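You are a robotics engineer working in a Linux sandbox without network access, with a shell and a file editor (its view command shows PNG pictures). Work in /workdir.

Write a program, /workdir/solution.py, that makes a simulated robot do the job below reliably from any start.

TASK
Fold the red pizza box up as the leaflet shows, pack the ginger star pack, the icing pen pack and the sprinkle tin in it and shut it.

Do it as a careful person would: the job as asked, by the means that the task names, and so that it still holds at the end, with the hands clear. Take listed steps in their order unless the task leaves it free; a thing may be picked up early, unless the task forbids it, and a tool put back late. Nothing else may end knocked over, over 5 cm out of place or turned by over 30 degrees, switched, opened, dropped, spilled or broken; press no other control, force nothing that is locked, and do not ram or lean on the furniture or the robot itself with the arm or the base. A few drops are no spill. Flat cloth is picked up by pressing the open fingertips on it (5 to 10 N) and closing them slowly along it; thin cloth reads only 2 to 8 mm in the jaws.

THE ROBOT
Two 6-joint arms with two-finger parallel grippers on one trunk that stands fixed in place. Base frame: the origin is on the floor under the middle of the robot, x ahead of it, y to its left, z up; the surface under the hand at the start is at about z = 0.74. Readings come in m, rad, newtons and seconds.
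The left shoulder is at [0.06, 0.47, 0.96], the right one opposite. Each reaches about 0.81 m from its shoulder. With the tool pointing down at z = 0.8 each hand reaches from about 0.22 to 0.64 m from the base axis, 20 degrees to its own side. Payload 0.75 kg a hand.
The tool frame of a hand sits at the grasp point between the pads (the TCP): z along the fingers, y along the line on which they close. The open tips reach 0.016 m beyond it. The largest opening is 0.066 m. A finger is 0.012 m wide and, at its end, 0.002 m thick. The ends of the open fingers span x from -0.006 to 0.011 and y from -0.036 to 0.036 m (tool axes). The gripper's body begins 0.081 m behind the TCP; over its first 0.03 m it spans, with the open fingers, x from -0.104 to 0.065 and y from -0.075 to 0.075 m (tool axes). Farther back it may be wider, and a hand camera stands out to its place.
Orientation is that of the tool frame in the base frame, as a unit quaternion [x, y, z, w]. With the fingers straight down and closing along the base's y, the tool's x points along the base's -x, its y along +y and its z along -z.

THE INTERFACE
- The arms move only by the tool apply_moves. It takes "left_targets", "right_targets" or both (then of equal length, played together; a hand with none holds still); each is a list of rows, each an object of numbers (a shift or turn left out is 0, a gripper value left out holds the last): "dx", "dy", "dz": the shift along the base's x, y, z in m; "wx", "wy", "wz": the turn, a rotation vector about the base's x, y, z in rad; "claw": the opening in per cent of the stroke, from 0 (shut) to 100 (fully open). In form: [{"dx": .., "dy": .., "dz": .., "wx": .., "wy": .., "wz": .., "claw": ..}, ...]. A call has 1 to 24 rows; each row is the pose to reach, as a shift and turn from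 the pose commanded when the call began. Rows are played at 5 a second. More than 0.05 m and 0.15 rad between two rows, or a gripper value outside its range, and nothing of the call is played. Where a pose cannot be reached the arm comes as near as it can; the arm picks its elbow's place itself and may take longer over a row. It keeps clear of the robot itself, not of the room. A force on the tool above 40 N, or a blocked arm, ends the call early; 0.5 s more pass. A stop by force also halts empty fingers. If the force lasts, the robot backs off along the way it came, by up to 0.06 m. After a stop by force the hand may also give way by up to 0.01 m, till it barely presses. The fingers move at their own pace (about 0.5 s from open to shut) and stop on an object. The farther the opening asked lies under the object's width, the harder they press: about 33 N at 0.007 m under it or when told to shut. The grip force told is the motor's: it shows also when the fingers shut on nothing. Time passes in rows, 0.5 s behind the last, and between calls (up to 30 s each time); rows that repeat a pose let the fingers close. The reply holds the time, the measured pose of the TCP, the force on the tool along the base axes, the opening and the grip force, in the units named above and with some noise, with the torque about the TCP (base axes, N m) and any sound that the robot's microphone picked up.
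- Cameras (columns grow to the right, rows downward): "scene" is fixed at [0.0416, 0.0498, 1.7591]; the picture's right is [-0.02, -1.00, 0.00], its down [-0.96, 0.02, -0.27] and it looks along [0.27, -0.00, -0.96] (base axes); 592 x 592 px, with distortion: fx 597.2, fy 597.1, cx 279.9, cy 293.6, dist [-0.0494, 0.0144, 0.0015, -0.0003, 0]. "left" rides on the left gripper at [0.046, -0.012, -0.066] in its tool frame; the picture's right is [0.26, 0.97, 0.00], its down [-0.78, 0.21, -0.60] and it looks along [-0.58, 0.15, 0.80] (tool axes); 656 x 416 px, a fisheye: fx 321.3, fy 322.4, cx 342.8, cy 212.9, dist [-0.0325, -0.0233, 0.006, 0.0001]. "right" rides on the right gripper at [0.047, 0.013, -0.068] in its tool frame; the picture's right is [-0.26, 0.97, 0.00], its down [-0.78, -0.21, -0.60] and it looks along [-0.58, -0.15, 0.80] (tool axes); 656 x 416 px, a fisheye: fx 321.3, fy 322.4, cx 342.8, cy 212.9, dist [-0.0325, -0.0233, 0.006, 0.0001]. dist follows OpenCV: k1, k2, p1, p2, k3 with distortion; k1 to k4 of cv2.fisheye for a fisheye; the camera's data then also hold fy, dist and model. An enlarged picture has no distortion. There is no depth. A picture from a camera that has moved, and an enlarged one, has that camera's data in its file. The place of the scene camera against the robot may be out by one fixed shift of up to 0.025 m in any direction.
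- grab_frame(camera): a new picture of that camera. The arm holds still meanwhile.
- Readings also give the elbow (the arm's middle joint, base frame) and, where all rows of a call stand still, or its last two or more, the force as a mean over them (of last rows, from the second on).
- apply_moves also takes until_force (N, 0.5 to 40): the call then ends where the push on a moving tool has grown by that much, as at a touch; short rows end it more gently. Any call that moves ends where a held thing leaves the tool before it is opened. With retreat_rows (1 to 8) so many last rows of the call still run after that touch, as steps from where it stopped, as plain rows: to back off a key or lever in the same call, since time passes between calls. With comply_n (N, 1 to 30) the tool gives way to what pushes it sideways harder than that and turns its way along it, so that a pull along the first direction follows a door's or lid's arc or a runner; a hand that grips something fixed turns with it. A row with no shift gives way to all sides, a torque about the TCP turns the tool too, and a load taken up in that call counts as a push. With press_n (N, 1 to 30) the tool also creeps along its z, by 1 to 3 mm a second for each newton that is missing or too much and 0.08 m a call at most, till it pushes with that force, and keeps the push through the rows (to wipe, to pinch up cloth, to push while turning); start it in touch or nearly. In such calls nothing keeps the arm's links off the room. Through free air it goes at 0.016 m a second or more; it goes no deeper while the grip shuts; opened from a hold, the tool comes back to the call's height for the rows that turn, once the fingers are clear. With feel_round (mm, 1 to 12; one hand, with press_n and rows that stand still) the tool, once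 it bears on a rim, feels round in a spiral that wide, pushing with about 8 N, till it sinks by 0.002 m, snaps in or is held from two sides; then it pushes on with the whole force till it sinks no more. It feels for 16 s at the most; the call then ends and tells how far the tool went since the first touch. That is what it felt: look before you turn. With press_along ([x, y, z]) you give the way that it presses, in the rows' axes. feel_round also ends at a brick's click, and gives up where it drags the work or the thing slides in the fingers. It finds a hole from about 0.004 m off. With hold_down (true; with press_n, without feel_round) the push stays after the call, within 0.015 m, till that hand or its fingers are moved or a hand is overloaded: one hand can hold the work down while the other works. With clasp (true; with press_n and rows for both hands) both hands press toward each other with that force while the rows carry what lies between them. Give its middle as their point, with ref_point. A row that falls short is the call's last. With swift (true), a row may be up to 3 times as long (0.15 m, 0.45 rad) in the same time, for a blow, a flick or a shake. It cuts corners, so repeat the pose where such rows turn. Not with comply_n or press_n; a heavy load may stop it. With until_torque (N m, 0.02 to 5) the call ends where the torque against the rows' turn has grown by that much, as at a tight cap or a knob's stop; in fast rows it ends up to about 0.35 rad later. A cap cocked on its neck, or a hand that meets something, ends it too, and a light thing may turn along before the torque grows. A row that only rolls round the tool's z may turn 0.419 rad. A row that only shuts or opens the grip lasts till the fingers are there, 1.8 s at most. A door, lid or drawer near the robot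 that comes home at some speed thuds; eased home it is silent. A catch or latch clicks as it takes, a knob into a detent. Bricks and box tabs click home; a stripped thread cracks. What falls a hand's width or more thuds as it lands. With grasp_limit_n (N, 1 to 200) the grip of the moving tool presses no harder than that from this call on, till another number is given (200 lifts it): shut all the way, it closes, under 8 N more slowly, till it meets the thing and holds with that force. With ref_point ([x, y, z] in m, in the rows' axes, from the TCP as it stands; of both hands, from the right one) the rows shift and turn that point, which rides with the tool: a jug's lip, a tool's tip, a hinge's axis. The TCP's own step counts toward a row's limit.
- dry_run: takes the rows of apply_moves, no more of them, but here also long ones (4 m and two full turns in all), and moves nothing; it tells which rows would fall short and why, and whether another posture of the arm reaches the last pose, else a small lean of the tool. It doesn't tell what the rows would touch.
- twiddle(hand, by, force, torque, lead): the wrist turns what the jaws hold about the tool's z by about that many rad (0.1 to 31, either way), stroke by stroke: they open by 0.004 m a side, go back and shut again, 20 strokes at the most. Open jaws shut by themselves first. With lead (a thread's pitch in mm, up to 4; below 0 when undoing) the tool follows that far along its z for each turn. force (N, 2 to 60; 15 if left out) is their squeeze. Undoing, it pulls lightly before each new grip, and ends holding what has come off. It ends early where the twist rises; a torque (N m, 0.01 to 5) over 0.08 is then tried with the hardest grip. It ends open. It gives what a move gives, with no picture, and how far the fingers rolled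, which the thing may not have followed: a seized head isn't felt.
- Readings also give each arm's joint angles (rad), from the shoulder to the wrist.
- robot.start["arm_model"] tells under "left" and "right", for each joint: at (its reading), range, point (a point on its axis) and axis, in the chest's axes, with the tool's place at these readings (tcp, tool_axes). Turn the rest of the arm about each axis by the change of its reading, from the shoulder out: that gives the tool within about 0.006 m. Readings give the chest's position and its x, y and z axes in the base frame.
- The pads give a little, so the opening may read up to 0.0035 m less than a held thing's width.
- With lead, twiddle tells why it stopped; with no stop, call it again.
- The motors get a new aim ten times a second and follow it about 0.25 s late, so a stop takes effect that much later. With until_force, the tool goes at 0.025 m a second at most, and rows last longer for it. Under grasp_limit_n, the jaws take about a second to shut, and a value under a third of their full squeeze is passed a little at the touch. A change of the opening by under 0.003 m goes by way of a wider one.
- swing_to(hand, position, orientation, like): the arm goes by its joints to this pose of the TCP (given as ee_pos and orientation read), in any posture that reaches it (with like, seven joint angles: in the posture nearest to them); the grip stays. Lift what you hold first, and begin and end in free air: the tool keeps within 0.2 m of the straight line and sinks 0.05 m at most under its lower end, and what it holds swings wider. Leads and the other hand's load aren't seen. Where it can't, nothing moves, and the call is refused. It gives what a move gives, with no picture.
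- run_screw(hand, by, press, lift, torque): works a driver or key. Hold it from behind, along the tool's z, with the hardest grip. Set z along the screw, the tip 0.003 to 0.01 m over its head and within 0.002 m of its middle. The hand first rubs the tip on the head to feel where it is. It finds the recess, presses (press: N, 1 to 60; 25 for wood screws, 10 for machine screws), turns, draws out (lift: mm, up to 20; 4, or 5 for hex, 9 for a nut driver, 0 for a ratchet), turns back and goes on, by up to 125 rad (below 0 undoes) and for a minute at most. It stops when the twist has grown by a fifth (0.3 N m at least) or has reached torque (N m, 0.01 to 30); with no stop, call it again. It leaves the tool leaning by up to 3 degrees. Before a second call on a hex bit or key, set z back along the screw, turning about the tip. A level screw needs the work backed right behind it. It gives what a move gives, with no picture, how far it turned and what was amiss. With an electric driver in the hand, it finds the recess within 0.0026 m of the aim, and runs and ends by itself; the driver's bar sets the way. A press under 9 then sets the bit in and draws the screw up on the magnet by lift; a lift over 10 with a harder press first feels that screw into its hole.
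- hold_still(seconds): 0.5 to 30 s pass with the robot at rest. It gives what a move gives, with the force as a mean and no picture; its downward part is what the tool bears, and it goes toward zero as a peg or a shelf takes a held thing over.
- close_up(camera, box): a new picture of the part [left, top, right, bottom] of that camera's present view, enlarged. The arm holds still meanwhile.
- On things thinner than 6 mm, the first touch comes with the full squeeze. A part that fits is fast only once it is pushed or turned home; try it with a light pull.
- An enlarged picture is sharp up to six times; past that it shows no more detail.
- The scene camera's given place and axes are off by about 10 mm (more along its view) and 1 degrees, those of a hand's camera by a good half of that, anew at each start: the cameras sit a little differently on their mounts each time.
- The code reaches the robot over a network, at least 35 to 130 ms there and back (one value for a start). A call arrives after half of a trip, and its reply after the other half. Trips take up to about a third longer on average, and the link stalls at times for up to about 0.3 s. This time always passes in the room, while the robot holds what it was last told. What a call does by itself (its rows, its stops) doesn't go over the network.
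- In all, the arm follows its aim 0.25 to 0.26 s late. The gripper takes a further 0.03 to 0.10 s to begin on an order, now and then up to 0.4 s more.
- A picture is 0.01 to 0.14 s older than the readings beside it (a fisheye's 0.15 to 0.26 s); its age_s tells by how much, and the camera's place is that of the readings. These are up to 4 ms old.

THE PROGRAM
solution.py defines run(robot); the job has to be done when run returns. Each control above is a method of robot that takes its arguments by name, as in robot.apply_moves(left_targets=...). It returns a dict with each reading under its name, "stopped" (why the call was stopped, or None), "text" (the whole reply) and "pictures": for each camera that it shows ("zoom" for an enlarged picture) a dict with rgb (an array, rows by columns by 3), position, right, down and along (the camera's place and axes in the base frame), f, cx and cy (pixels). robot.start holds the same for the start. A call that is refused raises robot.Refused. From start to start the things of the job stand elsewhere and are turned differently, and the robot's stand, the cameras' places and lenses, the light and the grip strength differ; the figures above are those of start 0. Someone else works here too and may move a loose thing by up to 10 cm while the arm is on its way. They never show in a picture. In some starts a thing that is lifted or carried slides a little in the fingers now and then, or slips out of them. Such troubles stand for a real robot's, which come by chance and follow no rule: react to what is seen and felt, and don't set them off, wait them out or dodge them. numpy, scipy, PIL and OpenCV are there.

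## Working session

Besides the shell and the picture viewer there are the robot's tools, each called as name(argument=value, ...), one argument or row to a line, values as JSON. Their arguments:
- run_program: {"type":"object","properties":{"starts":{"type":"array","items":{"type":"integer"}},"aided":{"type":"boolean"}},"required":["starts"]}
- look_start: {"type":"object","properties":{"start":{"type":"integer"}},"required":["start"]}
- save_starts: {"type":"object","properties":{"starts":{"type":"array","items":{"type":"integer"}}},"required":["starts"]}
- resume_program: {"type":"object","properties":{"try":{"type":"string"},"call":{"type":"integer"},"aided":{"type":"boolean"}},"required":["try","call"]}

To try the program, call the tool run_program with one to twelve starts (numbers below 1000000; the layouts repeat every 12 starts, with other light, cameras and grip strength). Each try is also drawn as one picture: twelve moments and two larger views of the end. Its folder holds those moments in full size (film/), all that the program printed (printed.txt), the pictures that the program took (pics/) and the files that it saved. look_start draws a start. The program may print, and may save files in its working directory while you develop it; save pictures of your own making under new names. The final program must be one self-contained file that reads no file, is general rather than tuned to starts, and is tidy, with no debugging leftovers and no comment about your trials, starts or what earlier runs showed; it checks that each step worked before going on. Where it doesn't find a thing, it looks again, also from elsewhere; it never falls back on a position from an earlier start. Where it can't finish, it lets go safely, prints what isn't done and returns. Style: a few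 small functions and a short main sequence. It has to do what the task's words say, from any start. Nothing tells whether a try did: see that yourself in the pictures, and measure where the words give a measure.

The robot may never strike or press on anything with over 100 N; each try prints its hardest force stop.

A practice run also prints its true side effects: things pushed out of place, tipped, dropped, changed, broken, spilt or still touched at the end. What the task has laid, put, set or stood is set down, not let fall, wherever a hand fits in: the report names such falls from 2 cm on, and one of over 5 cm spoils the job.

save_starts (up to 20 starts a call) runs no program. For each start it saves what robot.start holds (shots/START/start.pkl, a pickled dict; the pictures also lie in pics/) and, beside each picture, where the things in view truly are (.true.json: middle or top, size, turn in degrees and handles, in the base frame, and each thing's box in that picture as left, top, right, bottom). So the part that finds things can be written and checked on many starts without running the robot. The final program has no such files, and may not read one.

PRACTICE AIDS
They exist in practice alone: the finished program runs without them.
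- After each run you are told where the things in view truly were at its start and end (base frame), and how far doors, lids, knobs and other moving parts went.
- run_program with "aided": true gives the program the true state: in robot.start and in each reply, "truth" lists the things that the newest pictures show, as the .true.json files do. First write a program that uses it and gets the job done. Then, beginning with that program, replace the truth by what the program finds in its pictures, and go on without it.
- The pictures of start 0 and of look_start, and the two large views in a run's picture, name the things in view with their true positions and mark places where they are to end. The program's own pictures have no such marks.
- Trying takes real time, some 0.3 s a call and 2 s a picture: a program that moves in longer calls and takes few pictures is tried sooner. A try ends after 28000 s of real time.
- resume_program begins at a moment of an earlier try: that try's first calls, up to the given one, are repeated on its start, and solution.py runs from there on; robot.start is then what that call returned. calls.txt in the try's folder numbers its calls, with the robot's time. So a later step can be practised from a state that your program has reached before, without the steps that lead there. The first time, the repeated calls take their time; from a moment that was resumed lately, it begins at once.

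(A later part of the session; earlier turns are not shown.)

```bash
cd /workdir && cat parts/f_fold.py parts/g_pair.py
```

```text
# ---------------------------------------------------------------- folding with one hand

PAD_SLOPE, CLAW_STEP, HOLD, LEAN, DRAW = 0.09, 0.0034, 18, 42, 0.015
FLAPS = {"flap": (44.3, (0, 30, -30)), **{("side", s): (53.2, (0, -30, 30, -60, 60)) for s in (1, -1)},
         **{("wing", s): (44, (-236, -260, -212)) for s in (1, -1)}}


class Flap:
    """A flap and the hand that folds it. The inner fingertip holds the card down `back` metres inside the
    crease, the hand leans about that tip, and the outer finger moves the flap."""

    def __init__(self, arms, box, name):
        panel, (length, places) = PANELS[name], FLAPS[name]
        self.name, self.angle, self.length = name, box.angles.get(name, 0), length / 1000
        self.out, self.width, self.back = box.way(*np.cross(EZ, panel.axis)), self.underside(self.angle).real.max(), 0.007
        options = []
        for along in places:
            self.origin = box.at(*(panel.pivot * 1000 + np.abs(panel.axis) * along + EZ * CARD * 1000))
            for self.finger in (1, -1):
                aims = [self.aim(lean, 0.055) for lean in (-3, 10, 25, LEAN)]
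                options += [(arm, aims, self.origin, self.finger) for arm in arms]
        self.arm, _, self.origin, self.finger = choose(options, avoid=box.bent({name: 0}).rims())

    def aim(self, lean, gap, push=0, **more):
        cos, sin = np.cos(np.radians(lean)), np.sin(np.radians(lean))
        tool = axes(sin * self.out - cos * EZ, -self.finger * (cos * self.out + sin * EZ))
        return Aim(self.origin - self.out * self.back, tool, gap, self.finger, -push * (EZ + 0.2 * self.out), **more)

    def underside(self, angle):
        """The flap's lower face at this angle, as complex numbers: outward from the crease, and up."""
        way = np.exp(1j * np.radians(angle))
        return np.linspace(0, self.length, 200) * way - 0.5j * CARD * (1 + way)

    def gap(self, angle, lean):
        """The opening at which the outer finger touches the flap at this angle."""
        seen = (self.underside(angle) + self.back) * np.exp(-1j * np.radians(lean))
        return (seen.real - PAD_SLOPE * seen.imag)[seen.imag >= min(0, seen.imag.max())].max()

    def press(self, *aims):
        return self.arm.move(*aims, press=HOLD)

    def straddle(self, gap):
        """Come down with the outer finger clear of the flap's edge and press the inner one on the card."""
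        above, height = self.aim(-3, gap).shifted(EZ * 0.005), self.underside(self.angle).imag.max() + 0.015
        need = self.back + self.width + 0.006 if height > 0.02 else gap
        clear = above.shifted(self.out * max(need - JAWS, 0), gap=min(max(need, gap + CLAW_STEP * (need > gap)), JAWS))
        self.arm.travel(clear.shifted(EZ * height), TABLE + max(height, 0.075), 0.01)
        landed = self.arm.move(clear, above) and self.arm.settle(above) and \
            self.arm.move(self.aim(-3, gap), self.aim(-3, gap, HOLD)) and self.press(self.aim(-3, gap, HOLD, rows=2))
        self.find_tip()
        return landed

    def find_tip(self):
        self.back = (self.origin - self.arm.now().tip(self.finger)) @ self.out

    def leave(self, *aims):
        last = replace(aims[-1] if aims else self.arm.aim, push=EZ * 0, rows=1)
        for _ in range(3):
            if self.arm.move(*aims, last, last.shifted(0.03 * (EZ - last.tool[:, 2]))):
                break
            aims, last = (), self.arm.aim.shifted(EZ * 0.005, gap=JAWS, rows=3)

    def pinch(self):
        """Lift a low flap: squeeze it between its edge and the crease and lean the hand."""
        arm, low = self.arm, self.angle < 4
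        self.back = 0.008 + 0.0001 * self.angle
        wide = min(self.gap(self.angle, -3) + (0.003 if low else 0.002), JAWS)
        going = self.straddle(wide)
        for squeeze in 0.0025 + wide - self.gap(self.angle, -3) + CLAW_STEP * np.arange(3):
            if going and arm.grip() < (8 if low else 4):
                going = self.press(replace(arm.aim, squeeze=max(squeeze, CLAW_STEP), rows=2))
                NOTE("closed", self)
        if not going:
            return self.leave()
        claw, first = arm.aim.gap - arm.aim.squeeze, arm.gap()
        self.find_tip()
        path = []
        for lean in np.linspace(-1, LEAN, 24):
            shrink = max(self.back, 0) * (np.cos(np.radians(self.angle)) - np.cos(np.radians(self.angle + 1.1 * lean + 3)))
            held = claw - CLAW_STEP * np.floor(shrink / CLAW_STEP + 0.45)
            path.append(self.aim(lean, first - shrink, HOLD, squeeze=first - shrink - held).shifted(-self.out * DRAW * lean / LEAN))
        going = self.press(*path)
        NOTE("leant", self)
        self.find_tip()
        self.leave(*[self.aim(22, first, 12, squeeze=0.002, rows=4), self.aim(17, wide + 0.002, 3, rows=3)] * going)

    def bend(self, target, lean, dwell):
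        """Fold a raised flap over, as far toward the target as one stroke can, and hold it there so many seconds."""
        self.back = min(JAWS + 0.003 - self.width, 0.85 * self.length)
        wide = min(self.back + self.width + 0.012, JAWS)
        if not self.straddle(wide):
            return self.leave()
        limit = lean + 80
        if self.back > 0.016:
            limit = lean + 90 + np.degrees(np.arcsin(self.back * np.cos(np.radians(lean + 5)) / self.length))
        upright = self.aim(-3, min(self.gap(min(target - 40, 72), -3), wide), HOLD, rows=6)
        leaning = self.aim(lean, self.gap(min(target, lean + 72), lean), HOLD, rows=10)
        over = self.aim(lean, self.gap(min(target, limit), lean), HOLD, rows=6)
        going = self.press(upright, leaning, over)
        NOTE(("over", round(limit)), self)
        if going and dwell and limit > target:
            going = self.press(replace(over, rows=round(5 * dwell)))
            NOTE("dwelt", self)
        back = [replace(over, push=-EZ * 8, rows=2), replace(leaning, push=-EZ * 6, rows=6), self.aim(10, wide, 4, rows=5)]
        self.leave(*back * going)


def raise_flap(arms, box, name):
    """One stroke on a flap. Card springs back by two fifths, so it is folded far beyond upright."""
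    flap = Flap(arms, box, name)
    if flap.angle < 30:
        flap.pinch()
    elif name[0] == "wing":
        flap.bend(163, 32 if box.angles.get(("wing", -name[1]), 0) > 60 else 38, 8)
    else:
        flap.bend(155, 38, 0 if name == "flap" else 8)


# ---------------------------------------------------------------- folding with two hands

ABOVE_WALLS = TABLE + 0.085
FINGER = np.array([mm(x, y, -h) for h in range(0, 60, 3) for x in (-4.8 - 0.35 * h, 4.8 + 0.21 * h)
                   for y in (0.09 * h, 1.5 + 0.41 * h)])


def swept(aims):
    return np.vstack([aim.hull(LATTICE) for aim in aims])


def hold_down(arm, points, avoid):
    """Press the box down at one of the points that the table bears, keeping clear of the points to avoid."""
    options = ((arm, [Aim(point, tool, 0)]) for point in points if arm.table.depth(point) > 0.015
               for tool in arm.stances(point, (0, 15, 30, 45)))
    aim, = choose(options, avoid=avoid)[1]
    aim = aim.shifted(EZ * 0.0048 * abs(aim.tool[2, 0]))
    arm.travel(aim.shifted(EZ * 0.008), ABOVE_WALLS, 0.002)
    pressed = replace(aim, push=-EZ * 15)
    arm.move(aim, pressed) and arm.move(replace(pressed, rows=3), press=15, hold_down=True)


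def let_go(arm):
    arm.move(arm.aim.shifted(EZ * 0.01, push=EZ * 0, rows=2), arm.aim.shifted(EZ * 0.05, push=EZ * 0, rows=1))


def touch(box, name, angle, place, tool, finger=0, gap=0.0, force=0, **more):
    """One fingertip, or both shut, against the outside of a side or an ear that is folded to this angle."""
    spin, shift = box.bent({name: angle}).frames()[name]
    flesh = np.vstack([FINGER * vec(1, f, 1) for f in (1, -1) if f != -finger]) @ tool.T @ spin
    depth = flesh[np.abs(place[0] + flesh[:, 0]) < 0.134, 2].max() + CARD / 2
    return Aim(shift + spin @ (place - EZ * depth), tool, gap, finger, force * spin[:, 2], **more)


def side_strokes(arm, box, name, target):
    """The ways to push a raised side over and down: the arm, the aims there and the aims back."""
    s, rest = name[1], box.angles[name]
    angles = np.linspace(rest - 14, target, 8)
    for y in (25, 0, -45):
        for tool in arm.stances(box.at(81 * s, y), (0, 15)):
            aims = [touch(box, name, angle, mm(126 * s, y, 0), tool, force=force, rows=3)
                    for angle, force in zip(angles, np.interp(angles, (rest, 130, 160), (0, 6, 11)))]
            yield arm, aims, [replace(aim, push=aim.push / 2, rows=2) for aim, angle in zip(aims, angles) if angle > 92][::-1]


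def ear_strokes(arm, box, name, target, leans):
    """The ways to turn an ear in. The outer finger pushes it low down, so that the side stays up; then the
    inner finger takes over and squeezes it toward the side."""
    _, s, e = name
    angles = np.linspace(box.angles[name] - 14 if box.angles[name] > 30 else -58, 115, 12)
    box = box.bent({("side", s): max(box.angles["side", s], 84)})
    for lean in leans:
        for outer in (1, -1):
            tool = axes(box.way(0, -e * np.tan(np.radians(lean)), -1), box.way(outer * s, 0))
            aims = [touch(box, name, angle, mm(x * s, 125 * e, 0), tool, outer, gap, rows=2)
                    for angle, x, gap in zip(angles, np.linspace(95, 101, 12), np.interp(angles, (-58, 20), (JAWS, 0.036)))]
            aims.append(replace(aims[-1], gap=0, rows=4))
            aims.append(touch(box, name, 85, mm(101 * s, 125 * e, 0), tool, outer, rows=3))
            for angle in np.linspace(85, target, 9):
                aim = touch(box, name, angle, mm(101 * s, 125 * e, 0), tool, -outer, rows=2)
                spare = np.interp(angle, (105, 130), (0.018, 0))
                aims.append(replace(aim, gap=min(0.083 + spare - (aim.point - box.at(0, 0)) @ box.way(s, 0), JAWS)))
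            aims[14].rows = 6
            yield arm, aims, aims[-1:14:-1] + [aims[14].shifted(box.way(0, 0.008 * e))]


def stroke(box, *strokes):
    """Make the most comfortable of the strokes while the other hand holds the box."""
    arm, there, back = choose(*strokes)
    holds = [(0, -60), (0, -110), (0, -200)]
    if arm.side < 0:
        holds = [(0, 60), (0, 115), (0, 170), (45, 125), (70, 125), (20, 35), (-10, 10)]
    hold_down(arm.other, [box.at(x, y, 3) for x, y in holds], np.vstack([box.rims(), swept(there[::2])]))
    if arm.travel(there[0], ABOVE_WALLS, 0.002):
        if arm.move(*there[1:], there[-1]) and there[-1].push.any() and arm.insist(there[-1], 26):
            arm.move(replace(arm.aim, rows=48))
        NOTE("swept")
        arm.move(*back)
    let_go(arm)
    let_go(arm.other)


def press_side(arms, box, name):
    stroke(box, side_strokes(arms[0], box, name, 150))


def turn_ear(arms, box, name):
    stroke(box, *(ear_strokes(arms[name[2] > 0], box, name, 164, leans) for leans in ((15, 25, 35), (45,))))


class Chain:
    """A row of panels that one hand moves while the other holds the floor. Points in the row's middle plane
    are complex numbers: outward from its first crease, and up. For more reach, the fingers slant across the row."""

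    def __init__(self, box, names, finger, slant=0):
        panel = PANELS[names[0]]
        self.box, self.names, self.finger, self.slant = box, names, finger, box.way(slant, 0)
        self.lengths = vec(*(np.ptp(PANELS[name].corners[:, 1]) for name in names))
        self.origin = box.at(0, panel.pivot[1] * 1000, CARD * 500)
        self.out, self.angles = box.way(*np.cross(EZ, panel.axis)), vec(*(box.angles.get(name, 0) for name in names))

    def face(self, angles, short=0.0):
        """The point on the outside of the last panel, this far short of its end."""
        ways = np.exp(1j * np.radians(np.cumsum(angles)))
        return ways @ self.lengths[:len(ways)] - ways[-1] * (short + 0.5j * CARD)

    def aim(self, point, lean, gap=JAWS, outer=False, **more):
        """The inner or the outer fingertip at this point, with the fingers pointing inward by the lean."""
        cos, sin = np.cos(np.radians(lean)), np.sin(np.radians(lean))
        tool = axes(self.slant - sin * self.out - cos * EZ, self.finger * (sin * EZ - cos * self.out))
        return Aim(self.origin + self.out * point.real + EZ * point.imag, tool, gap,
                   -self.finger if outer else self.finger, **more)

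    def scoop(self, angles, under):
        """The outer finger this far under the end of the row."""
        tip = self.face(angles) - under * np.exp(1j * np.radians(max(sum(angles), 40)))
        return complex(tip.real, max(tip.imag, 0.005))

    def raising(self, upright, folded, slack=0.0):
        """The aims that scoop the row up to the first set of angles and push it on to the second.
        Its end may lie off its place by the slack."""
        angles = np.vstack([np.linspace(self.angles, upright, 22), np.linspace(upright, folded, 9)])
        tips = [self.scoop(a, 0.018 + slack) for a in angles]
        low = 1j * max(tips[0].imag - slack, 0.005)
        return [self.aim(self.face(self.angles).real + 0.009 + slack + low, 30, outer=True),
                self.aim(tips[0].real + low, 45, outer=True, rows=5)] + [self.aim(tip, 45, outer=True) for tip in tips]

    def span(self, inner, outer, **more):
        """The inner and the outer fingertip at these points."""
        return self.aim(inner, -np.degrees(np.angle(outer - inner)), abs(outer - inner), **more)

    def hand_over(self, tip):
        """The inner fingertip takes the outer one's place, and that goes over the corner and behind the first panel."""
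        behind = complex(0.002, 0.043)
        gap, lean = min(abs(behind - tip) + 0.012, JAWS), -np.degrees(np.angle(behind - tip))
        return [self.aim(tip, 45, 0, outer=True, rows=6), self.aim(tip, lean - 32, 0, rows=5),
                self.aim(tip, lean - 32, gap, rows=8), self.aim(tip, lean, gap, rows=6), self.span(tip, behind, rows=3)]

    def space(self, *poses):
        return np.vstack([self.box.bent(dict(zip(self.names, angles))).rims() for angles in poses])


def choose_chain(arm, box, names, path, avoid=NOWHERE):
    """The chain in whose grasp the arm follows the path most comfortably, and the aims of that path."""
    def options(slant):
        for finger in (1, -1):
            chain = Chain(box, names, finger, slant)
            aims = path(chain)
            yield arm, aims[::1 + len(aims) // 25], chain, aims

    return choose(*map(options, (0, 0.25, 0.5)), avoid=avoid)[2:]


FRONT, LID = ("front", "top", "inner"), ("back", "lid")
# Stages of the roll: the top's and the inner wall's angle, the fingertip's mm from the wall's end, its force.
CREASE = [(50, 9, 20, 6), (51, 9, 28, 8), (55, 9, 35, 11), (66, 11, 35, 14), (78, 12, 35, 17), *[(94, 13, 35, 19)] * 7,
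          (70, 5, 35, 8), (45, 5, 35, 0), (45, 5, 20, 0)]
ROLL = [(55, 8, 20, 7), (70, 11, 20, 8), (82, 13, 20, 8), (92, 14, 20, 8), (92, 24, 19, 7), (92, 36, 19, 6),
        (90, 48, 18, 6), (90, 62, 17, 4), (90, 76, 17, 3), (90, 90, 17, 1)]


def rolling(chain, stages):
    """The aims that fold the top and the inner wall down, with the outer finger behind the front wall."""
    aims = []
    for top, inner, short, force in stages:
        tip, push = chain.face([91, top, inner], short / 1000), -EZ * force - chain.out * (2 if force else 7)
        aims.append(chain.span(tip, complex(0.001, min(0.043, tip.imag)), squeeze=0.002, rows=3, push=push))
    return aims


def front_path(chain):
    """The aims that raise the front wall, get the outer finger behind it and roll the inner wall over the ears.
    The narrow top is creased first, by a push close to it."""
    if chain.angles[1:].sum() > 70:
        angles = np.linspace(chain.angles[0] - 18, 91, 6)
        return [chain.aim(chain.face([angle], 0.01), 45, outer=True, rows=3) for angle in angles] + rolling(chain, ROLL)
    hooked = np.maximum([91, 48, 10], chain.angles)
    aims = chain.raising(np.maximum([91, 7, 6], chain.angles), hooked) + chain.hand_over(chain.face(hooked, 0.02))
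    return aims[:-14] + [replace(aim, push=-chain.out * 3 - EZ * 4) for aim in aims[-14:]] + rolling(chain, CREASE + ROLL)


def squeeze_home(arm, chain, aim):
    """Squeeze the two walls together, rocking the hand till the tabs have got past the floor.
    Then slide the fingers down, which draws the tabs into their slots."""
    def rocking(squeeze, push):
        aims = [Aim(aim.tip(), turn(np.cross(EZ, chain.out), lean) @ aim.tool, aim.gap, 0, -EZ * push, squeeze, 4)
                for lean in (0, 12, -12, 0)]
        return [rocked for rocked in aims if arm.comfort(rocked) > -0.5]

    going = arm.move(replace(aim, squeeze=0.009, rows=4))
    NOTE("squeezed")
    for _ in range(3):
        if going and 0.0135 < arm.gap() < 0.026:
            going = arm.move(*rocking(0.009, 0))
            NOTE("rocked")
    for push in 14, 24:
        if going and arm.gap() < 0.0135 and not arm.clicks:
            going = arm.move(*rocking(0.005, push))
            NOTE("slid")


def roll_front(arms, box):
    """Roll the front wall over the ears. If it lies flat, the box is tilted so that a finger gets under it."""
    flat = Chain(box, FRONT, 1).face([box.angles.get(name, 0) for name in FRONT]).imag < 0.008
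    arm, (chain, aims) = arms[1], choose_chain(arms[1], box.bent(dict(zip(FRONT, (6, 3, 3))) if flat else {}), FRONT, front_path)
    going = arm.travel(aims[0], ABOVE_WALLS + 0.04 * (not flat))
    if flat:
        carry_box([arm.other], box, box.pose, lambda: arm.move(aims[1]))
    avoid = np.vstack([swept(aims[-43::3]), chain.space((90, 0, 0), (90, 45, 0), (90, 90, 0))])
    hold_down(arm.other, [box.at(0, y, 3) for y in (-20, -45)], avoid)
    if going and arm.move(*aims[1:]):
        NOTE("front")
        squeeze_home(arm, chain, aims[-1])
    arm.move(Aim(arm.now().point, arm.aim.tool, min(max(arm.gap() + 0.006, 0.02), JAWS), push=arm.aim.push / 2, rows=3))
    NOTE("opened")
    let_go(arm)
    let_go(arm.other)


def seat_tabs(arms, box):
    """Press on the rolled wall's top, so that its tabs go into the slots."""
    tools = [axes(box.way(0, -lean, -1), box.way(s, 0)) for lean in (0, 0.3) for s in (1, -1)]
    points = [point for point in (box.at(x, 82, 56) for x in (0, 20, 40)) if arms[1].table.depth(point) > 0]
    arm, (aim,) = choose((arms[1], [Aim(point, tool, 0.05)]) for point in points for tool in tools)
    if arm.travel(aim.shifted(EZ * 0.012), ABOVE_WALLS, 0.002):
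        arm.move(aim, replace(aim, push=-EZ * 22, rows=5), replace(aim, push=-EZ * 22, rows=30))
        NOTE("pressed")
    let_go(arm)


def lid_lift(box, finger, lean):
    """The aims that raise the flat lid by its flap."""
    states = np.linspace((box.angles.get("back", 0), box.angles["flap"]), (56, box.angles["flap"] - 14), 16)
    frames = [box.bent({"back": back, "flap": flap}).frames()["flap"] for back, flap in states]
    return [Aim(shift + spin @ mm(0, -327, 0), axes(spin @ vec(lean, 1, 0), finger * spin[:, 2]), CARD, squeeze=0.003)
            for spin, shift in frames]


def lid_push(chain):
    """The aims that raise the lid by its end and then slide down its outside, till the upper finger holds it
    ajar and the lower one backs the back wall. The wings pass only over an upright wall, so a lid whose
    crease has been bent before is left alone till the wall is up."""
    upright, gap, behind = [92, 8], 0.051, complex(0.002, 0.043)
    aims = [chain.aim(chain.face(upright, 0.1) + 0.07, 83, gap, True)]
    if chain.angles.sum() < 95:
        aims = chain.raising([92, 0], upright, 0.012) + [chain.aim(chain.face(upright, 0.03), 85, outer=True)]
    aims.append(chain.aim(chain.face(upright, 0.1), 83, gap, True, rows=8))
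    if chain.angles.sum() < 50:
        aims += [chain.aim(chain.face(upright, 0.05), 46, gap, rows=6),
                 chain.aim(chain.face([91, 25], 0.117), 46, gap, push=-EZ * 4 - chain.out * 3, rows=10)]
    else:
        aims += [chain.aim(behind + 0.02 - 0.005j, 68, gap, True, rows=12),
                 chain.aim(behind - 0.002j, 66, gap, True, push=-chain.out * 4, rows=8)]
    return aims + [chain.span(chain.face([91, 50], 0.121), behind, push=-EZ * 6 - chain.out * 4, rows=10)]


def lid_tuck(chain):
    """The aims that come down astride the lid's front corner, steer the flap in and press the lid shut."""
    aims = [chain.aim(chain.face([90, lid], 0.02), -4, 0.042, True, rows=5) for lid in (28, 40, 52)]
    chain = Chain(chain.box, chain.names, chain.finger)
    aims.append(chain.aim(chain.face([90, 54, 100], 0.022), -22, 0.031, push=chain.out * 3, rows=5))
    aims += [chain.aim(chain.face([90, lid, flap], 0.022), -45, 0.026, push=chain.out * force, rows=3)
             for lid, flap, force in ((57, 114, 6), (62, 115, 7), (68, 114, 7), (74, 111, 6), (81, 103, 3))]
    return aims + [chain.aim(chain.face([90, 81], 0.018), 0, 0.026, True, rows=9),
                   chain.aim(chain.face([90, 90], 0.018), 0, 0.026, True, push=-EZ * 8, rows=6)]


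def steer_in(arm, aims, inward):
    """Steer the flap into the box. If it lands on the front wall, go back and bend it farther."""
    for extra in (0, 0.004, 0.008):
        way = [aim.shifted(inward * extra) for aim in aims]
        if arm.move(*way, way[-1]) and arm.now().point[2] < way[-1].tip()[2] + 0.007:
            NOTE("tucked")
            return True
        NOTE("blocked")
        arm.move(*way[2::-1])
    return False


def hold_front(arms, box):
    """Hold the box by its front wall, clear of the lid's way. Returns the lid's chain and its aims."""
    chain, aims = choose_chain(arms[0], box, LID, lid_push)
    avoid = np.vstack([swept(aims[-3:]), chain.space((90, 30), (90, 45), (90, 55))])
    hold_down(arms[1], [box.at(x, 83, 56) for x in (0, 20, 40, 60)], avoid)
    return chain, aims


def lift_lid(arms, box):
    """Bend the lid up by its flap, so that it stays clear of the table."""
    hold_front(arms, box)
    arm, aims = choose((arms[0], lid_lift(box, finger, lean)) for lean in (0, 0.25, 0.5) for finger in (1, -1))
    if arm.travel(replace(aims[0], gap=0.03, squeeze=0), ABOVE_WALLS) and arm.move(replace(aims[0], rows=4), *aims):
        NOTE("lifted")
        arm.move(replace(aims[-1], rows=24), *aims[:6:-1])
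    arm.move(replace(arm.aim, gap=0.03, squeeze=0, rows=3))
    let_go(arm)
    let_go(arm.other)


def close_lid(arms, box):
    """One hand brings the lid over, the other tucks its flap in and holds it shut while its creases settle."""
    (arm, holder), (chain, aims) = arms, hold_front(arms, box)
    going = arm.travel(aims[0], TABLE + 0.07 + chain.face(chain.angles).imag, 0.003) and arm.move(*aims[1:])
    NOTE("ajar")
    holder.move(holder.aim.shifted(EZ * 0.004, push=EZ * 0, rows=2), holder.aim.shifted(box.way(0, 0.07, 0.03), push=EZ * 0))
    aims = choose_chain(holder, box, LID + ("flap",), lid_tuck, swept([arm.aim]))[1]
    going = going and holder.travel(aims[0], TABLE + 0.21, 0.002) and holder.move(*aims[1:4]) \
        and steer_in(holder, aims[4:-2], chain.out) and holder.move(*aims[-2:])
    NOTE("shut")
    arm.move(*(arm.aim.shifted(box.way(0, -back, up), push=EZ * 0) for back, up in ((0.02, 0.02), (0.08, 0.1))))
    holder.move(replace(holder.aim, rows=100 if going else 1))
    holder.move(holder.aim.shifted(EZ * 0.02, push=EZ * 0, rows=8))
    let_go(holder)
```

```bash
cd /workdir && cat parts/h_place.py parts/i_things.py parts/j_bench.py parts/z_run.py; cat mk.sh; cat tmp/spots.py
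```

```text
# ---------------------------------------------------------------- moving the box

def drag(arms, points, way, avoid):
    """Press the fingertips down at one of the points and slide what is under them."""
    arm, (start, end) = choose(((arm, [Aim(point, tool, 0), Aim(point + way, tool, 0)]) for point in points
                                for arm in arms for tool in arm.stances(point, (0, 15, 30, 45))), avoid=avoid)
    if arm.travel(start.shifted(EZ * 0.008), ABOVE_WALLS, 0.004) and arm.move(start, replace(start, push=-EZ * 15)):
        arm.move(replace(end, push=unit(way) * 6 - EZ * 15, rows=int(np.linalg.norm(way) / 0.012) + 3), press=15)
    let_go(arm)


def drag_box(arms, box, goal):
    drag(arms, [box.at(0, y, 3) for y in (-40, 0, 40, -200, 160)], 1.08 * vec(*(goal - box.pose)[:2], 0), box.rims())


def carry_box(arms, box, goal, meanwhile=None):
    """Take the box by a raised side and slide it to the goal (x, y, yaw); tilt it there if something
    is to be done meanwhile."""
    def grips(s, y, lean, finger, steps):
        return [Aim(moved.at(81.5 * s, y, 34), axes(moved.way(0, lean, -1), moved.way(finger, 0)), CARD, squeeze=0.003)
                for moved in map(Box, np.linspace(box.pose, goal, steps))]

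    ways = [(s, y, lean, finger) for lean in (0, 0.3, -0.3) for y in (0, -40, 40) for s in (1, -1) for finger in (1, -1)
            if box.angles.get(("side", s), 0) > 70]
    rims = box.rims()
    arm, _, way = choose(((arm, grips(*way, 3), way) for way in ways for arm in arms), avoid=rims[rims[:, 2] > TABLE + 0.08])
    aims = grips(*way, int(np.abs((goal - box.pose) / vec(0.012, 0.012, 0.04)).max()) + 3)
    height = max(ABOVE_WALLS, rims[:, 2].max() + 0.02)
    if arm.travel(replace(aims[0], gap=0.06, squeeze=0), height, 0.002) and arm.move(replace(aims[0], rows=5), *aims):
        if meanwhile:
            arm.move(aims[-1].shifted(EZ * 0.036, rows=5))
            meanwhile()
            arm.move(replace(aims[-1], rows=5))
    arm.move(replace(arm.aim, gap=0.05, squeeze=0, rows=4))
    let_go(arm)

# ---------------------------------------------------------------- the things to pack

RAYS = np.stack([np.cos(np.radians(np.arange(0, 360, 10))), np.sin(np.radians(np.arange(0, 360, 10)))])


@dataclass
class Thing:
    """A pack or a round tin: its size, its colours in various lights (HSV ranges of top and side), its row in the box (mm)
    and where it was seen last (x, y, yaw)."""
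    name: str
    size: np.ndarray
    paints: list
    row: float
    pose: np.ndarray = None

    def round(self):
        return self.size[0] == self.size[1]

    def corners(self, pose, foot=TABLE):
        plan = RAYS.T if self.round() else CORNERS[::2, :2] * 2 - 1
        plan = plan * self.size[:2] / 2 @ rotation(EZ * pose[2])[:2, :2].T + pose[:2]
        return np.vstack([np.c_[plan, np.full(len(plan), z)] for z in (foot, foot + self.size[2])])

    def match(self, view, masks, blob, foot):
        """How far (in metres) the outline that fits the blob best usually misses it, and the pose of that outline."""
        camera, reach, seen = view.camera(), blob @ RAYS, (blob @ RAYS).max(0) + 0.7
        free = sample(cv2.erode(view.arm.mask, np.ones((5, 5)), borderValue=0), blob[reach.argmax(0)]) > 0.99
        grid = GROUND.reshape(-1, 3)[::3] + EZ * self.size[2] / 2
        offs = np.linalg.norm(view.project(grid, camera) - blob.mean(0), axis=1)
        middle = grid[offs.argmin()]

        def misses(pose):
            lower, upper = np.split(view.project(self.corners(pose, foot), camera) @ RAYS, 2)
            return (np.clip(seen, upper.max(0), np.maximum(lower, upper).max(0)) - seen)[free]

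        if free.sum() < 24 or offs.min() > 20:
            return 1, None
        pose = min((vec(*middle[:2], yaw) for yaw in np.radians(np.arange(0, 180, 10))), key=lambda p: np.std(misses(p)))
        for noise in (8, 3, 1.5):
            pose = fit(misses, pose, pose, vec(0.02, 0.02, 0.2), noise)
        outline = view.project(self.corners(pose, foot), camera).astype(np.int32)
        whole, top = (cv2.fillConvexPoly(0 * view.arm.mask, cv2.convexHull(part), 1) * view.arm.mask
                      for part in (outline, np.split(outline, 2)[1]))
        if top[masks[0]].sum() <= 0.4 * top.sum() or whole[masks[-1]].sum() <= 0.02 * whole.sum():
            return 1, None
        return np.percentile(np.abs(misses(pose)), 70) * np.linalg.norm(middle - camera[0]) / view.focal[0], pose

    def spot(self, view, foot=TABLE):
        """Look for the thing in the view. Returns how far its outline is missed; a rough match is kept as a hint."""
        hsv = cv2.cvtColor(cv2.GaussianBlur(view.rgb, (0, 0), 0.7), cv2.COLOR_RGB2HSV)
        painted = [[cv2.inRange(hsv, *shade) * view.arm.mask > 250 for shade in paint] for paint in self.paints]
        found = [self.match(view, masks, blob, foot) for masks in painted for blob in blobs(np.any(masks, 0))]
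        miss, pose = min(found, key=lambda f: f[0], default=(1, None))
        if miss < self.size[0] / 10:
            self.pose = pose
        return miss

    def guess(self, views):
        """Take the middlemost of the places where the views show the thing."""
        poses = [self.pose for view in views if self.spot(view) < 0.003]
        self.pose = min(poses, key=lambda pose: np.linalg.norm((poses - pose)[:, :2], axis=1).sum(), default=None)


def blobs(mask):
    """The outlines of the largest patches."""
    closed = cv2.morphologyEx(mask.astype(np.uint8), cv2.MORPH_CLOSE, np.ones((7, 7)))
    contours = cv2.findContours(closed, cv2.RETR_EXTERNAL, cv2.CHAIN_APPROX_NONE)[0]
    return [c[:, 0] for c in sorted(contours, key=cv2.contourArea)[:-9:-1] if cv2.contourArea(c) > 200]


def things():
    green = [[((40, least, 30), (92, 255, 255))] for least in (35, 70)]
    blue = [[((98, least, 30), (135, 255, 255))] for least in (45, 80, 120)]
    white_and_orange = [[((0, 0, 120), (180, most, 255)), ((13, 160, 30), (28, 255, 255))] for most in (15, 30, 50, 80)]
    return [Thing("ginger star pack", mm(115, 52, 26), green, 40), Thing("icing pen pack", mm(110, 38, 20), blue, -5.5),
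            Thing("sprinkle tin", mm(46, 46, 26), white_and_orange, -56)]


def looks(arm, target, distance):
    """The aims from which the camera sees the target, from all round."""
    outs = [(slant, turn(EZ, heading) @ EX) for headings in ((180, 0), (90, 270)) for slant in (0.45, 0.8, 1.2) for heading in headings]
    aims = [arm.gaze(target + distance * unit(slant * out + EZ), target, np.cross(out, EZ)) for slant, out in outs]
    return [aim for aim in aims if arm.comfort(aim) > 0.3]


def find(arm, box, thing):
    """Look for the thing till it is seen well from near by, where it was expected."""
    places = [(0.45, 0.28), (0.62, 0.25), (0.3, 0.35), (0.55, 0.05), (0.5, 0.5), (0.3, 0.15)] * vec(1, arm.side)
    far, fails = cycle(product((0, 5, 10), [box.pose[:2], *places])), 0
    for _ in range(30):
        near = thing.pose is not None and fails < 4
        choice, place = (fails, thing.pose[:2]) if near else next(far)
        target = vec(*place, TABLE + 0.015)
        aims = looks(arm, target, 0.2 if near else 0.32)
        if aims:
            arm.travel(aims[choice % len(aims)], ABOVE_WALLS, 0.01)
        miss = thing.spot(arm.look(), box.ground(target))
        NOTE(("saw", 1000 * miss))
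        if near and miss < 0.003 and np.linalg.norm(thing.pose[:2] - place) < 0.03:
            return
        fails = fails + 1 if near or miss > thing.size[0] / 10 else 0
    raise Failed(f"the {thing.name} was not found")


def grips(arm, box, thing, goal):
    """The ways to take the thing across its width, carry it level and set it down at the goal: the arm and its aims."""
    width, height = thing.size[1], thing.size[2] - 0.014
    take, put = (vec(*pose[:2], box.ground(pose) + height) for pose in (thing.pose, goal))
    way = [take] + [vec(*point[:2], ABOVE_WALLS + 0.005) for point in np.linspace(take, put, 7)] + [put]
    lasts = goal[2] + np.pi * (vec(0, 1) - thing.round() / 2)
    firsts = thing.pose[2] + vec(0, np.pi)
    if thing.round():
        firsts = lasts if box.ground(thing.pose) > TABLE else np.arange(8) * np.pi / 4
    for lean, first, last in product((0, 0.25, -0.25, 0.5, -0.5), firsts, lasts):
        yaws = first + ((last - first + np.pi) % (2 * np.pi) - np.pi) * np.clip(np.arange(-1, 8) / 6, 0, 1)
        yield arm, [Aim(point, rotation(EZ * yaw) @ axes(vec(lean, 0, -1), EY), width, squeeze=0.006)
                    for point, yaw in zip(way, yaws)], goal


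def transfer(arm, box, thing, aims, goal):
    """Pick the thing up, carry it higher than the box's walls and set it down."""
    def loose(aim, room):
        return replace(aim, gap=min(aim.gap + room, JAWS), squeeze=0, push=EZ * 0, rows=4)

    def holds():
        return arm.grip() > 6 and abs(arm.gap() - take.gap) < 0.006

    take, *way, put = aims
    ready = loose(take, 0.008 if box.ground(thing.pose) > TABLE else 0.02)
    if arm.travel(ready.shifted(EZ * 0.025), ABOVE_WALLS, 0.002) and arm.settle(ready, 0.002):
        arm.move(replace(take, rows=5))
        NOTE("gripped")
    if holds() and arm.move(*way) and holds() and arm.settle(way[-1], 0.002) and arm.settle(put.shifted(EZ * 0.035)):
        NOTE("carried")
        arm.move(put.shifted(EZ * 0.004, rows=6), replace(put, push=-EZ * 4, rows=4))
        thing.pose = goal
        NOTE("set")
    elif holds() and arm.aim.point[2] > take.point[2] + 0.01:
        back = [replace(arm.aim, point=vec(*arm.aim.point[:2], way[0].point[2])), way[0], replace(take, rows=8)]
        arm.move(*(replace(aim, gap=take.gap, squeeze=take.squeeze) for aim in back))
        NOTE("back")
    arm.move(loose(replace(arm.aim, gap=take.gap), 0.005))
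    let_go(arm)


def nudge(arm, box, thing):
    """Push a pack forward into its row with the edges of both fingers."""
    x, y = box.plan(thing.corners(thing.pose)).T

    def stroke_with(tool):
        flesh = FINGER @ tool.T
        lead = 1000 * np.max(flesh[flesh[:, 2] < 0.012] @ box.way(0, 1))
        return [Aim(box.at(np.clip(x.mean(), -10, 10), edge - lead, 1000 * (CARD + thing.size[2]) - 12), tool, 0.05, rows=rows)
                for edge, rows in ((y.min() - 5, 1), (thing.row - 500 * thing.size[1], 12))]

    tools = [axes(box.way(0, -lean, -1), box.way(s, 0)) for lean in (0, 0.2) for s in (1, -1)]
    start, end = choose((arm, stroke_with(tool)) for tool in tools)[1]
    if arm.travel(start.shifted(EZ * 0.02), ABOVE_WALLS, 0.002) and arm.move(replace(start, rows=4), end):
        arm.settle(replace(end, rows=1), 0.002)
        thing.pose = vec(*box.at(x.mean(), thing.row)[:2], box.pose[2])
        NOTE("set")
    arm.move(arm.aim.shifted(box.way(0, -0.012), rows=2))
    let_go(arm)


def pull_in(arm, box, thing):
    """Slide a thing that is too far out to be taken toward the shoulder."""
    top = vec(*thing.pose[:2], TABLE + thing.size[2])
    way = 0.045 * unit((arm.shoulder - top) * vec(1, 1, 0))
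    drag([arm], [top], way, box.rims())
    thing.pose = thing.pose + way


def move_thing(arm, box, thing, goals):
    """Carry the thing to one of the goals, or first pull it into reach."""
    options = [option for goal in goals for option in grips(arm, box, thing, goal)]
    if options and all(arm.comfort(*aims[:2]) < 0.15 for _, aims, _ in options):
        pull_in(arm, box, thing)
    else:
        transfer(arm, box, thing, *choose(options, avoid=box.rims())[1:])


def free_spots(arm, thing, taken):
    """The poses within easy reach in which the thing would lie on the table clear of what is taken, the nearest first."""
    points = GROUND[::3, ::3, :2].reshape(-1, 2)
    points = points[np.linalg.norm(points - arm.shoulder[:2], axis=1) < 0.63]
    for point in sorted(points, key=lambda point: np.linalg.norm(point - thing.pose[:2])):
        for pose in (vec(*point, yaw) for yaw in np.radians(np.arange(0, 180, 30))):
            corners = thing.corners(pose)
            if arm.table.depth(corners).min() > 0.03 and room(corners, *taken) > 0.02:
                yield pose


# ---------------------------------------------------------------- the job

SIDES, WINGS = [("side", -1), ("side", 1)], [("wing", 1), ("wing", -1)]
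EARS = [("ear", s, e) for e in (-1, 1) for s in (1, -1)]
# Where the hands work best on the box (x, y), and how far in from the table's edge its middle has to lie.
SIDE_STATIONS, PRESS_STATION = [(0.39, -0.14, 0.1), (0.412, -0.14, 0.1)], (0.405, -0.125, 0.07)
FRONT_STATION, LID_STATION = (0.395, -0.04, 0.05), (0.4, 0.06, 0.06)


class Bench:
    """The two arms, right and left, the table, and the box and the things yet to pack as they were seen last."""

    def __init__(self, robot):
        self.arms = right, left = Arm(robot, "right"), Arm(robot, "left")
        right.other, left.other = left, right
        self.table, self.box, self.things = None, None, things()

    def prepare(self):
        """Find the flat box and calibrate both arms on it, till their cameras agree on where it is."""
        right, left = self.arms
        for _ in range(3):
            left.park()
            self.box, views = survey(right)
            if calibrate(right, self.box, views, 0.006):
                right.park()
                more = survey(left)[1]
                if calibrate(left, self.box, more, 1e-5) and self.see() > 0.8:
                    return self.chart(views + more)
            right.error, left.error = np.zeros((2, 18))
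            right.restart()
            left.restart()
        raise Failed("the arms could not be calibrated")

    def chart(self, views):
        self.table = self.arms[0].table = self.arms[1].table = Table(views, self.box)
        for thing in self.things:
            thing.guess(views)

    def obstacles(self, but=None):
        """The corners of the things that lie outside the box."""
        return [thing.corners(thing.pose) for thing in self.things
                if thing is not but and thing.pose is not None and self.box.ground(thing.pose) == TABLE]

    def nearer_arm(self, thing):
        return self.arms[thing.pose is None or bool(thing.pose[1] > 0.03)]

    def angle(self, *names):
        return sum(self.box.angles.get(name, 0) for name in names)

    def see(self, *loose):
        """Look at the box with both hands' cameras, from other places too if need be; the loose creases may
        be at any angle. Returns the share of its edges that were found."""
        found, tall = [], "lid" in loose or self.angle("back") > 25
        for shift in (0, 0, 0), (-50, 0, 50), (40, 0, 30):
            for arm in sorted(self.arms, key=lambda arm: np.linalg.norm(arm.aim.point - self.box.at(0, 0))):
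                aim = outlook(arm, self.box, shift, tall)
                if not (arm.watching and np.linalg.norm(arm.aim.point - aim.point) < 0.035):
                    arm.visit([aim], TABLE + 0.24 if tall else ABOVE_WALLS, 0.05)
                arm.watching = True
            views = [arm.look() for arm in self.arms]
            for off in [(0, 0, 0)] if not found else product((-0.05, 0.05), (-0.06, 0.06), (-0.15, 0.15)):
                found.append(fit_box(views, search_box(views, Box(self.box.pose + off, self.box.angles), loose)))
            box, share = max(found, key=lambda f: f[1])
            SEEN(self, views, loose, box, share)
            if share > 0.62:
                break
        self.box = box
        return share

    def watch(self, *loose):
        if self.see(*loose) < 0.4:
            raise Failed("the box is not to be seen where and as it should be")

    def bring(self, station, slack=0.025):
        """Move the box as near to the station as there is room, unless it is about there. While flat it is not turned."""
        for _ in range(4):
            walled, yaw = max(map(self.angle, SIDES)) > 70, self.box.pose[2]
            wish = vec(*station[:2], 0) + (0 if walled else vec(max(-0.1 * np.sin(yaw), 0), 0, yaw))
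            goal = self.table.place(self.box, wish, station[2], self.obstacles(), walled)
            off = max(np.linalg.norm(self.box.at(0, y) - Box(goal).at(0, y)) for y in (0, -200))
            depths = self.table.depth(np.array([goal, self.box.pose]))
            if off < slack and (depths.min() > 0.07 or np.ptp(depths) < 0.009):
                return
            NOTE(("goal", *goal))
            (carry_box if walled else drag_box)(self.arms, self.box, goal)
            self.box.pose = goal
            self.watch()

    def fold(self, name, stroke, station, wanted, least, tries):
        """Repeat a stroke till the crease stays at the wanted angle."""
        before = -90
        for _ in range(tries):
            if self.angle(name) >= wanted:
                break
            self.bring(station, 0.028 if self.angle(name) > before + 2 else 0.012)
            before = self.angle(name)
            with suppress(Failed):
                stroke(self.arms, self.box, name)
            self.watch(name)
        if self.angle(name) < least:
            raise Failed(f"the {name if isinstance(name, str) else name[0]} stays at {self.angle(name):.0f} degrees")


def clear_way(bench):
    """Set aside the things that lie where both hands will work on the box."""
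    places = [bench.table.place(bench.box, vec(x, y, 0), depth, [], True) for x, y, depth in (PRESS_STATION, FRONT_STATION)]
    needed = [Box(place, bench.box.angles).corners() for place in places]
    for thing in 3 * bench.things:
        if thing.pose is not None and room(thing.corners(thing.pose), *needed) < 0.015:
            arm = bench.nearer_arm(thing)
            find(arm, bench.box, thing)
            if room(thing.corners(thing.pose), *needed) < 0.015:
                taken = [*needed, bench.box.corners(), *bench.table.fixtures, *bench.obstacles(thing)]
                move_thing(arm, bench.box, thing, islice(free_spots(arm, thing, taken), 10))
                find(arm, bench.box, thing)


def fold_sides(bench):
    for name, station in zip(SIDES, SIDE_STATIONS):
        bench.box.angles.update({("ear", name[1], e): 0 for e in (1, -1)})
        bench.fold(name, raise_flap, station, 76, 60, 14)
    clear_way(bench)
    for name in SIDES:
        bench.box.angles.update({("ear", name[1], e): -20 for e in (1, -1)})
        bench.fold(name, press_side, PRESS_STATION, 87.5, 78, 2)


def fold_ears(bench):
    for name in EARS:
        bench.fold(name, turn_ear, FRONT_STATION, 80, 72, 4)


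def fold_front(bench):
    """Roll the front wall till it stays upright, and press it till its tabs have clicked."""
    for _ in range(6):
        bench.bring(FRONT_STATION, 0.015)
        roll_front(bench.arms, bench.box)
        bench.watch(*FRONT)
        if bench.angle("front") > 80:
            seat_tabs(bench.arms, bench.box)
            bench.watch(*FRONT)
        if bench.angle("front") > 80:
            bench.box.angles.update(top=88, inner=92)
            if any(arm.clicks for arm in bench.arms):
                return
    if bench.angle("front") <= 80:
        raise Failed("the front wall does not lock")


def fold_lid_flaps(bench):
    for name in WINGS:
        bench.fold(name, raise_flap, LID_STATION, 80, 70, 14)
        bench.fold(name, raise_flap, LID_STATION, 88.5, 82, 3)
    for name in WINGS:
        bench.fold(name, raise_flap, LID_STATION, 88, 82, 2)
    bench.fold("flap", raise_flap, LID_STATION, 68, 58, 14)


def pack(bench, thing):
    """Move the thing till it is seen lying in its row. A pack is set down behind it, where the fingers have room."""
    arm = bench.nearer_arm(thing)
    for attempt in range(10):
        bench.watch()
        bench.bring(LID_STATION if arm.side > 0 else PRESS_STATION, 0.015)
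        box = bench.box
        find(arm, box, thing)
        x, y = box.plan(thing.corners(thing.pose)).T
        NOTE(("lies", *np.round([x.min(), x.max(), y.min(), y.max()])))
        behind, ahead = vec(thing.row - y.min(), y.max() - thing.row) - 500 * thing.size[1]
        if np.abs(x).max() < 74 and max(behind, ahead) < 5 + attempt / 3:
            return
        if np.abs(x).max() < 74 and ahead < 5 and y.min() > -52 and not thing.round():
            nudge(arm, box, thing)
        else:
            move_thing(arm, box, thing, [vec(*box.at(0, thing.row - (0 if thing.round() else 20))[:2], box.pose[2])])
    raise Failed(f"the {thing.name} does not lie in the box")


def pack_things(bench):
    while bench.things:
        pack(bench, bench.things[0])
        bench.things.pop(0)


def shut_lid(bench):
    for _ in range(7):
        bench.bring(LID_STATION)
        (lift_lid if bench.angle(*LID) < 7 else close_lid)(bench.arms, bench.box)
        bench.watch(*LID)
        if bench.angle("back") > 84 and bench.angle(*LID) > 173:
            return
    raise Failed("the lid does not stay shut")


def run(robot):
    bench = Bench(robot)
    steps = [(Bench.prepare, "finding the box"), (fold_sides, "the sides"), (fold_ears, "the ears"),
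             (fold_front, "the front wall"), (fold_lid_flaps, "the lid's wings and flap"),
             (pack_things, "packing"), (shut_lid, "shutting the lid")]
    try:
        while steps:
            steps[0][0](bench)
            steps.pop(0)
        print("The box is folded, packed and shut.")
    except Failed as reason:
        print(f"Stopped, because {reason}. Not done: {', '.join(name for _, name in steps)}.")
    for arm in bench.arms:
        arm.move(replace(arm.aim, gap=min(arm.gap() + 0.01, JAWS), squeeze=0, push=EZ * 0, rows=3))
        arm.park(TABLE + 0.2)
#!/bin/bash
# ./mk.sh            final program (NOTE/SEEN lines stripped)
# ./mk.sh log        the same with logging;  ./mk.sh exp.py  with logging and another main
cd /workdir
if [ -z "$1" ]; then cat parts/[a-z]_*.py | grep -v 'NOTE(\|SEEN(' > solution.py
elif [ "$1" = log ]; then (cat parts/[a-z]_*.py src/dbg.py; echo 'run=spied(run)') > solution.py
else (cat parts/[a-z]_*.py src/dbg.py "$1"; echo 'run=spied(run)') > solution.py; fi
import sys; sys.path.insert(0,'/workdir/tmp')
from load import *
m=Mock(8); R,L=Arm(m,'right'),Arm(m,'left'); R.other,L.other=L,R
T=Table.__new__(Table); T.inward,T.edge,T.fixtures=pickle.load(open('/workdir/tmp/charts.pkl','rb'))[8]; R.table=T
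ims=[]
for flat,corr in (0,0),(1,0),(0,1),(1,1):
    th=things()
    for t,p in zip(th,[(.641,-.076,172),(.442,-.06,125),(.515,-.01,0)]): t.pose=vec(p[0],p[1],np.radians(p[2]))
    box=Box(vec(.335,-.305,-.61),{('side',1):80,('side',-1):80})
    places=[T.place(box,vec(x,y,0),d,[],True) for x,y,d in(PRESS_STATION,FRONT_STATION)]
    needed=[Box(p,{} if flat else box.angles).corners() for p in places]
    if flat: needed=[Box(places[0],box.angles).corners(),Box(places[1],{('side',1):40}).corners()]
    im=np.full((450,400,3),255,np.uint8)
    def dr(P,c): cv2.polylines(im,[cv2.convexHull(np.int32(np.c_[(.25-P[:,1])*450,(.9-P[:,0])*450]))],True,c,1)
    for n in needed: dr(n,(0,0,255))
    dr(box.corners(),(0,0,120)); dr(T.fixtures[0],(0,0,0))
    for t in th: dr(t.corners(t.pose),(180,180,180))
    ex=[th[0].corners(th[0].pose+.045*unit((R.shoulder-th[0].pose)*vec(1,1,0)))]*corr
    for t in th[1:]:
        taken=[*needed,box.corners(),*T.fixtures,*[o.corners(o.pose) for o in th if o is not t],*ex]
        sp=list(islice(free_spots(R,t,taken),10)); t.pose=choose((o for g in sp for o in grips(R,box,t,g)),avoid=box.rims())[2]; print(flat,corr,t.name,t.pose.round(3)); dr(t.corners(t.pose),(255,0,0))
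    for e in ex: dr(e,(0,180,0))
    for st in PRESS_STATION,FRONT_STATION: print('   ',T.place(box.bent({e:-20 for e in EARS}),vec(*st[:2],0),st[2],[t.corners(t.pose) for t in th],True).round(3))
    ims.append(im)
cv2.imwrite('/workdir/tmp/m.png',np.hstack(ims))
```

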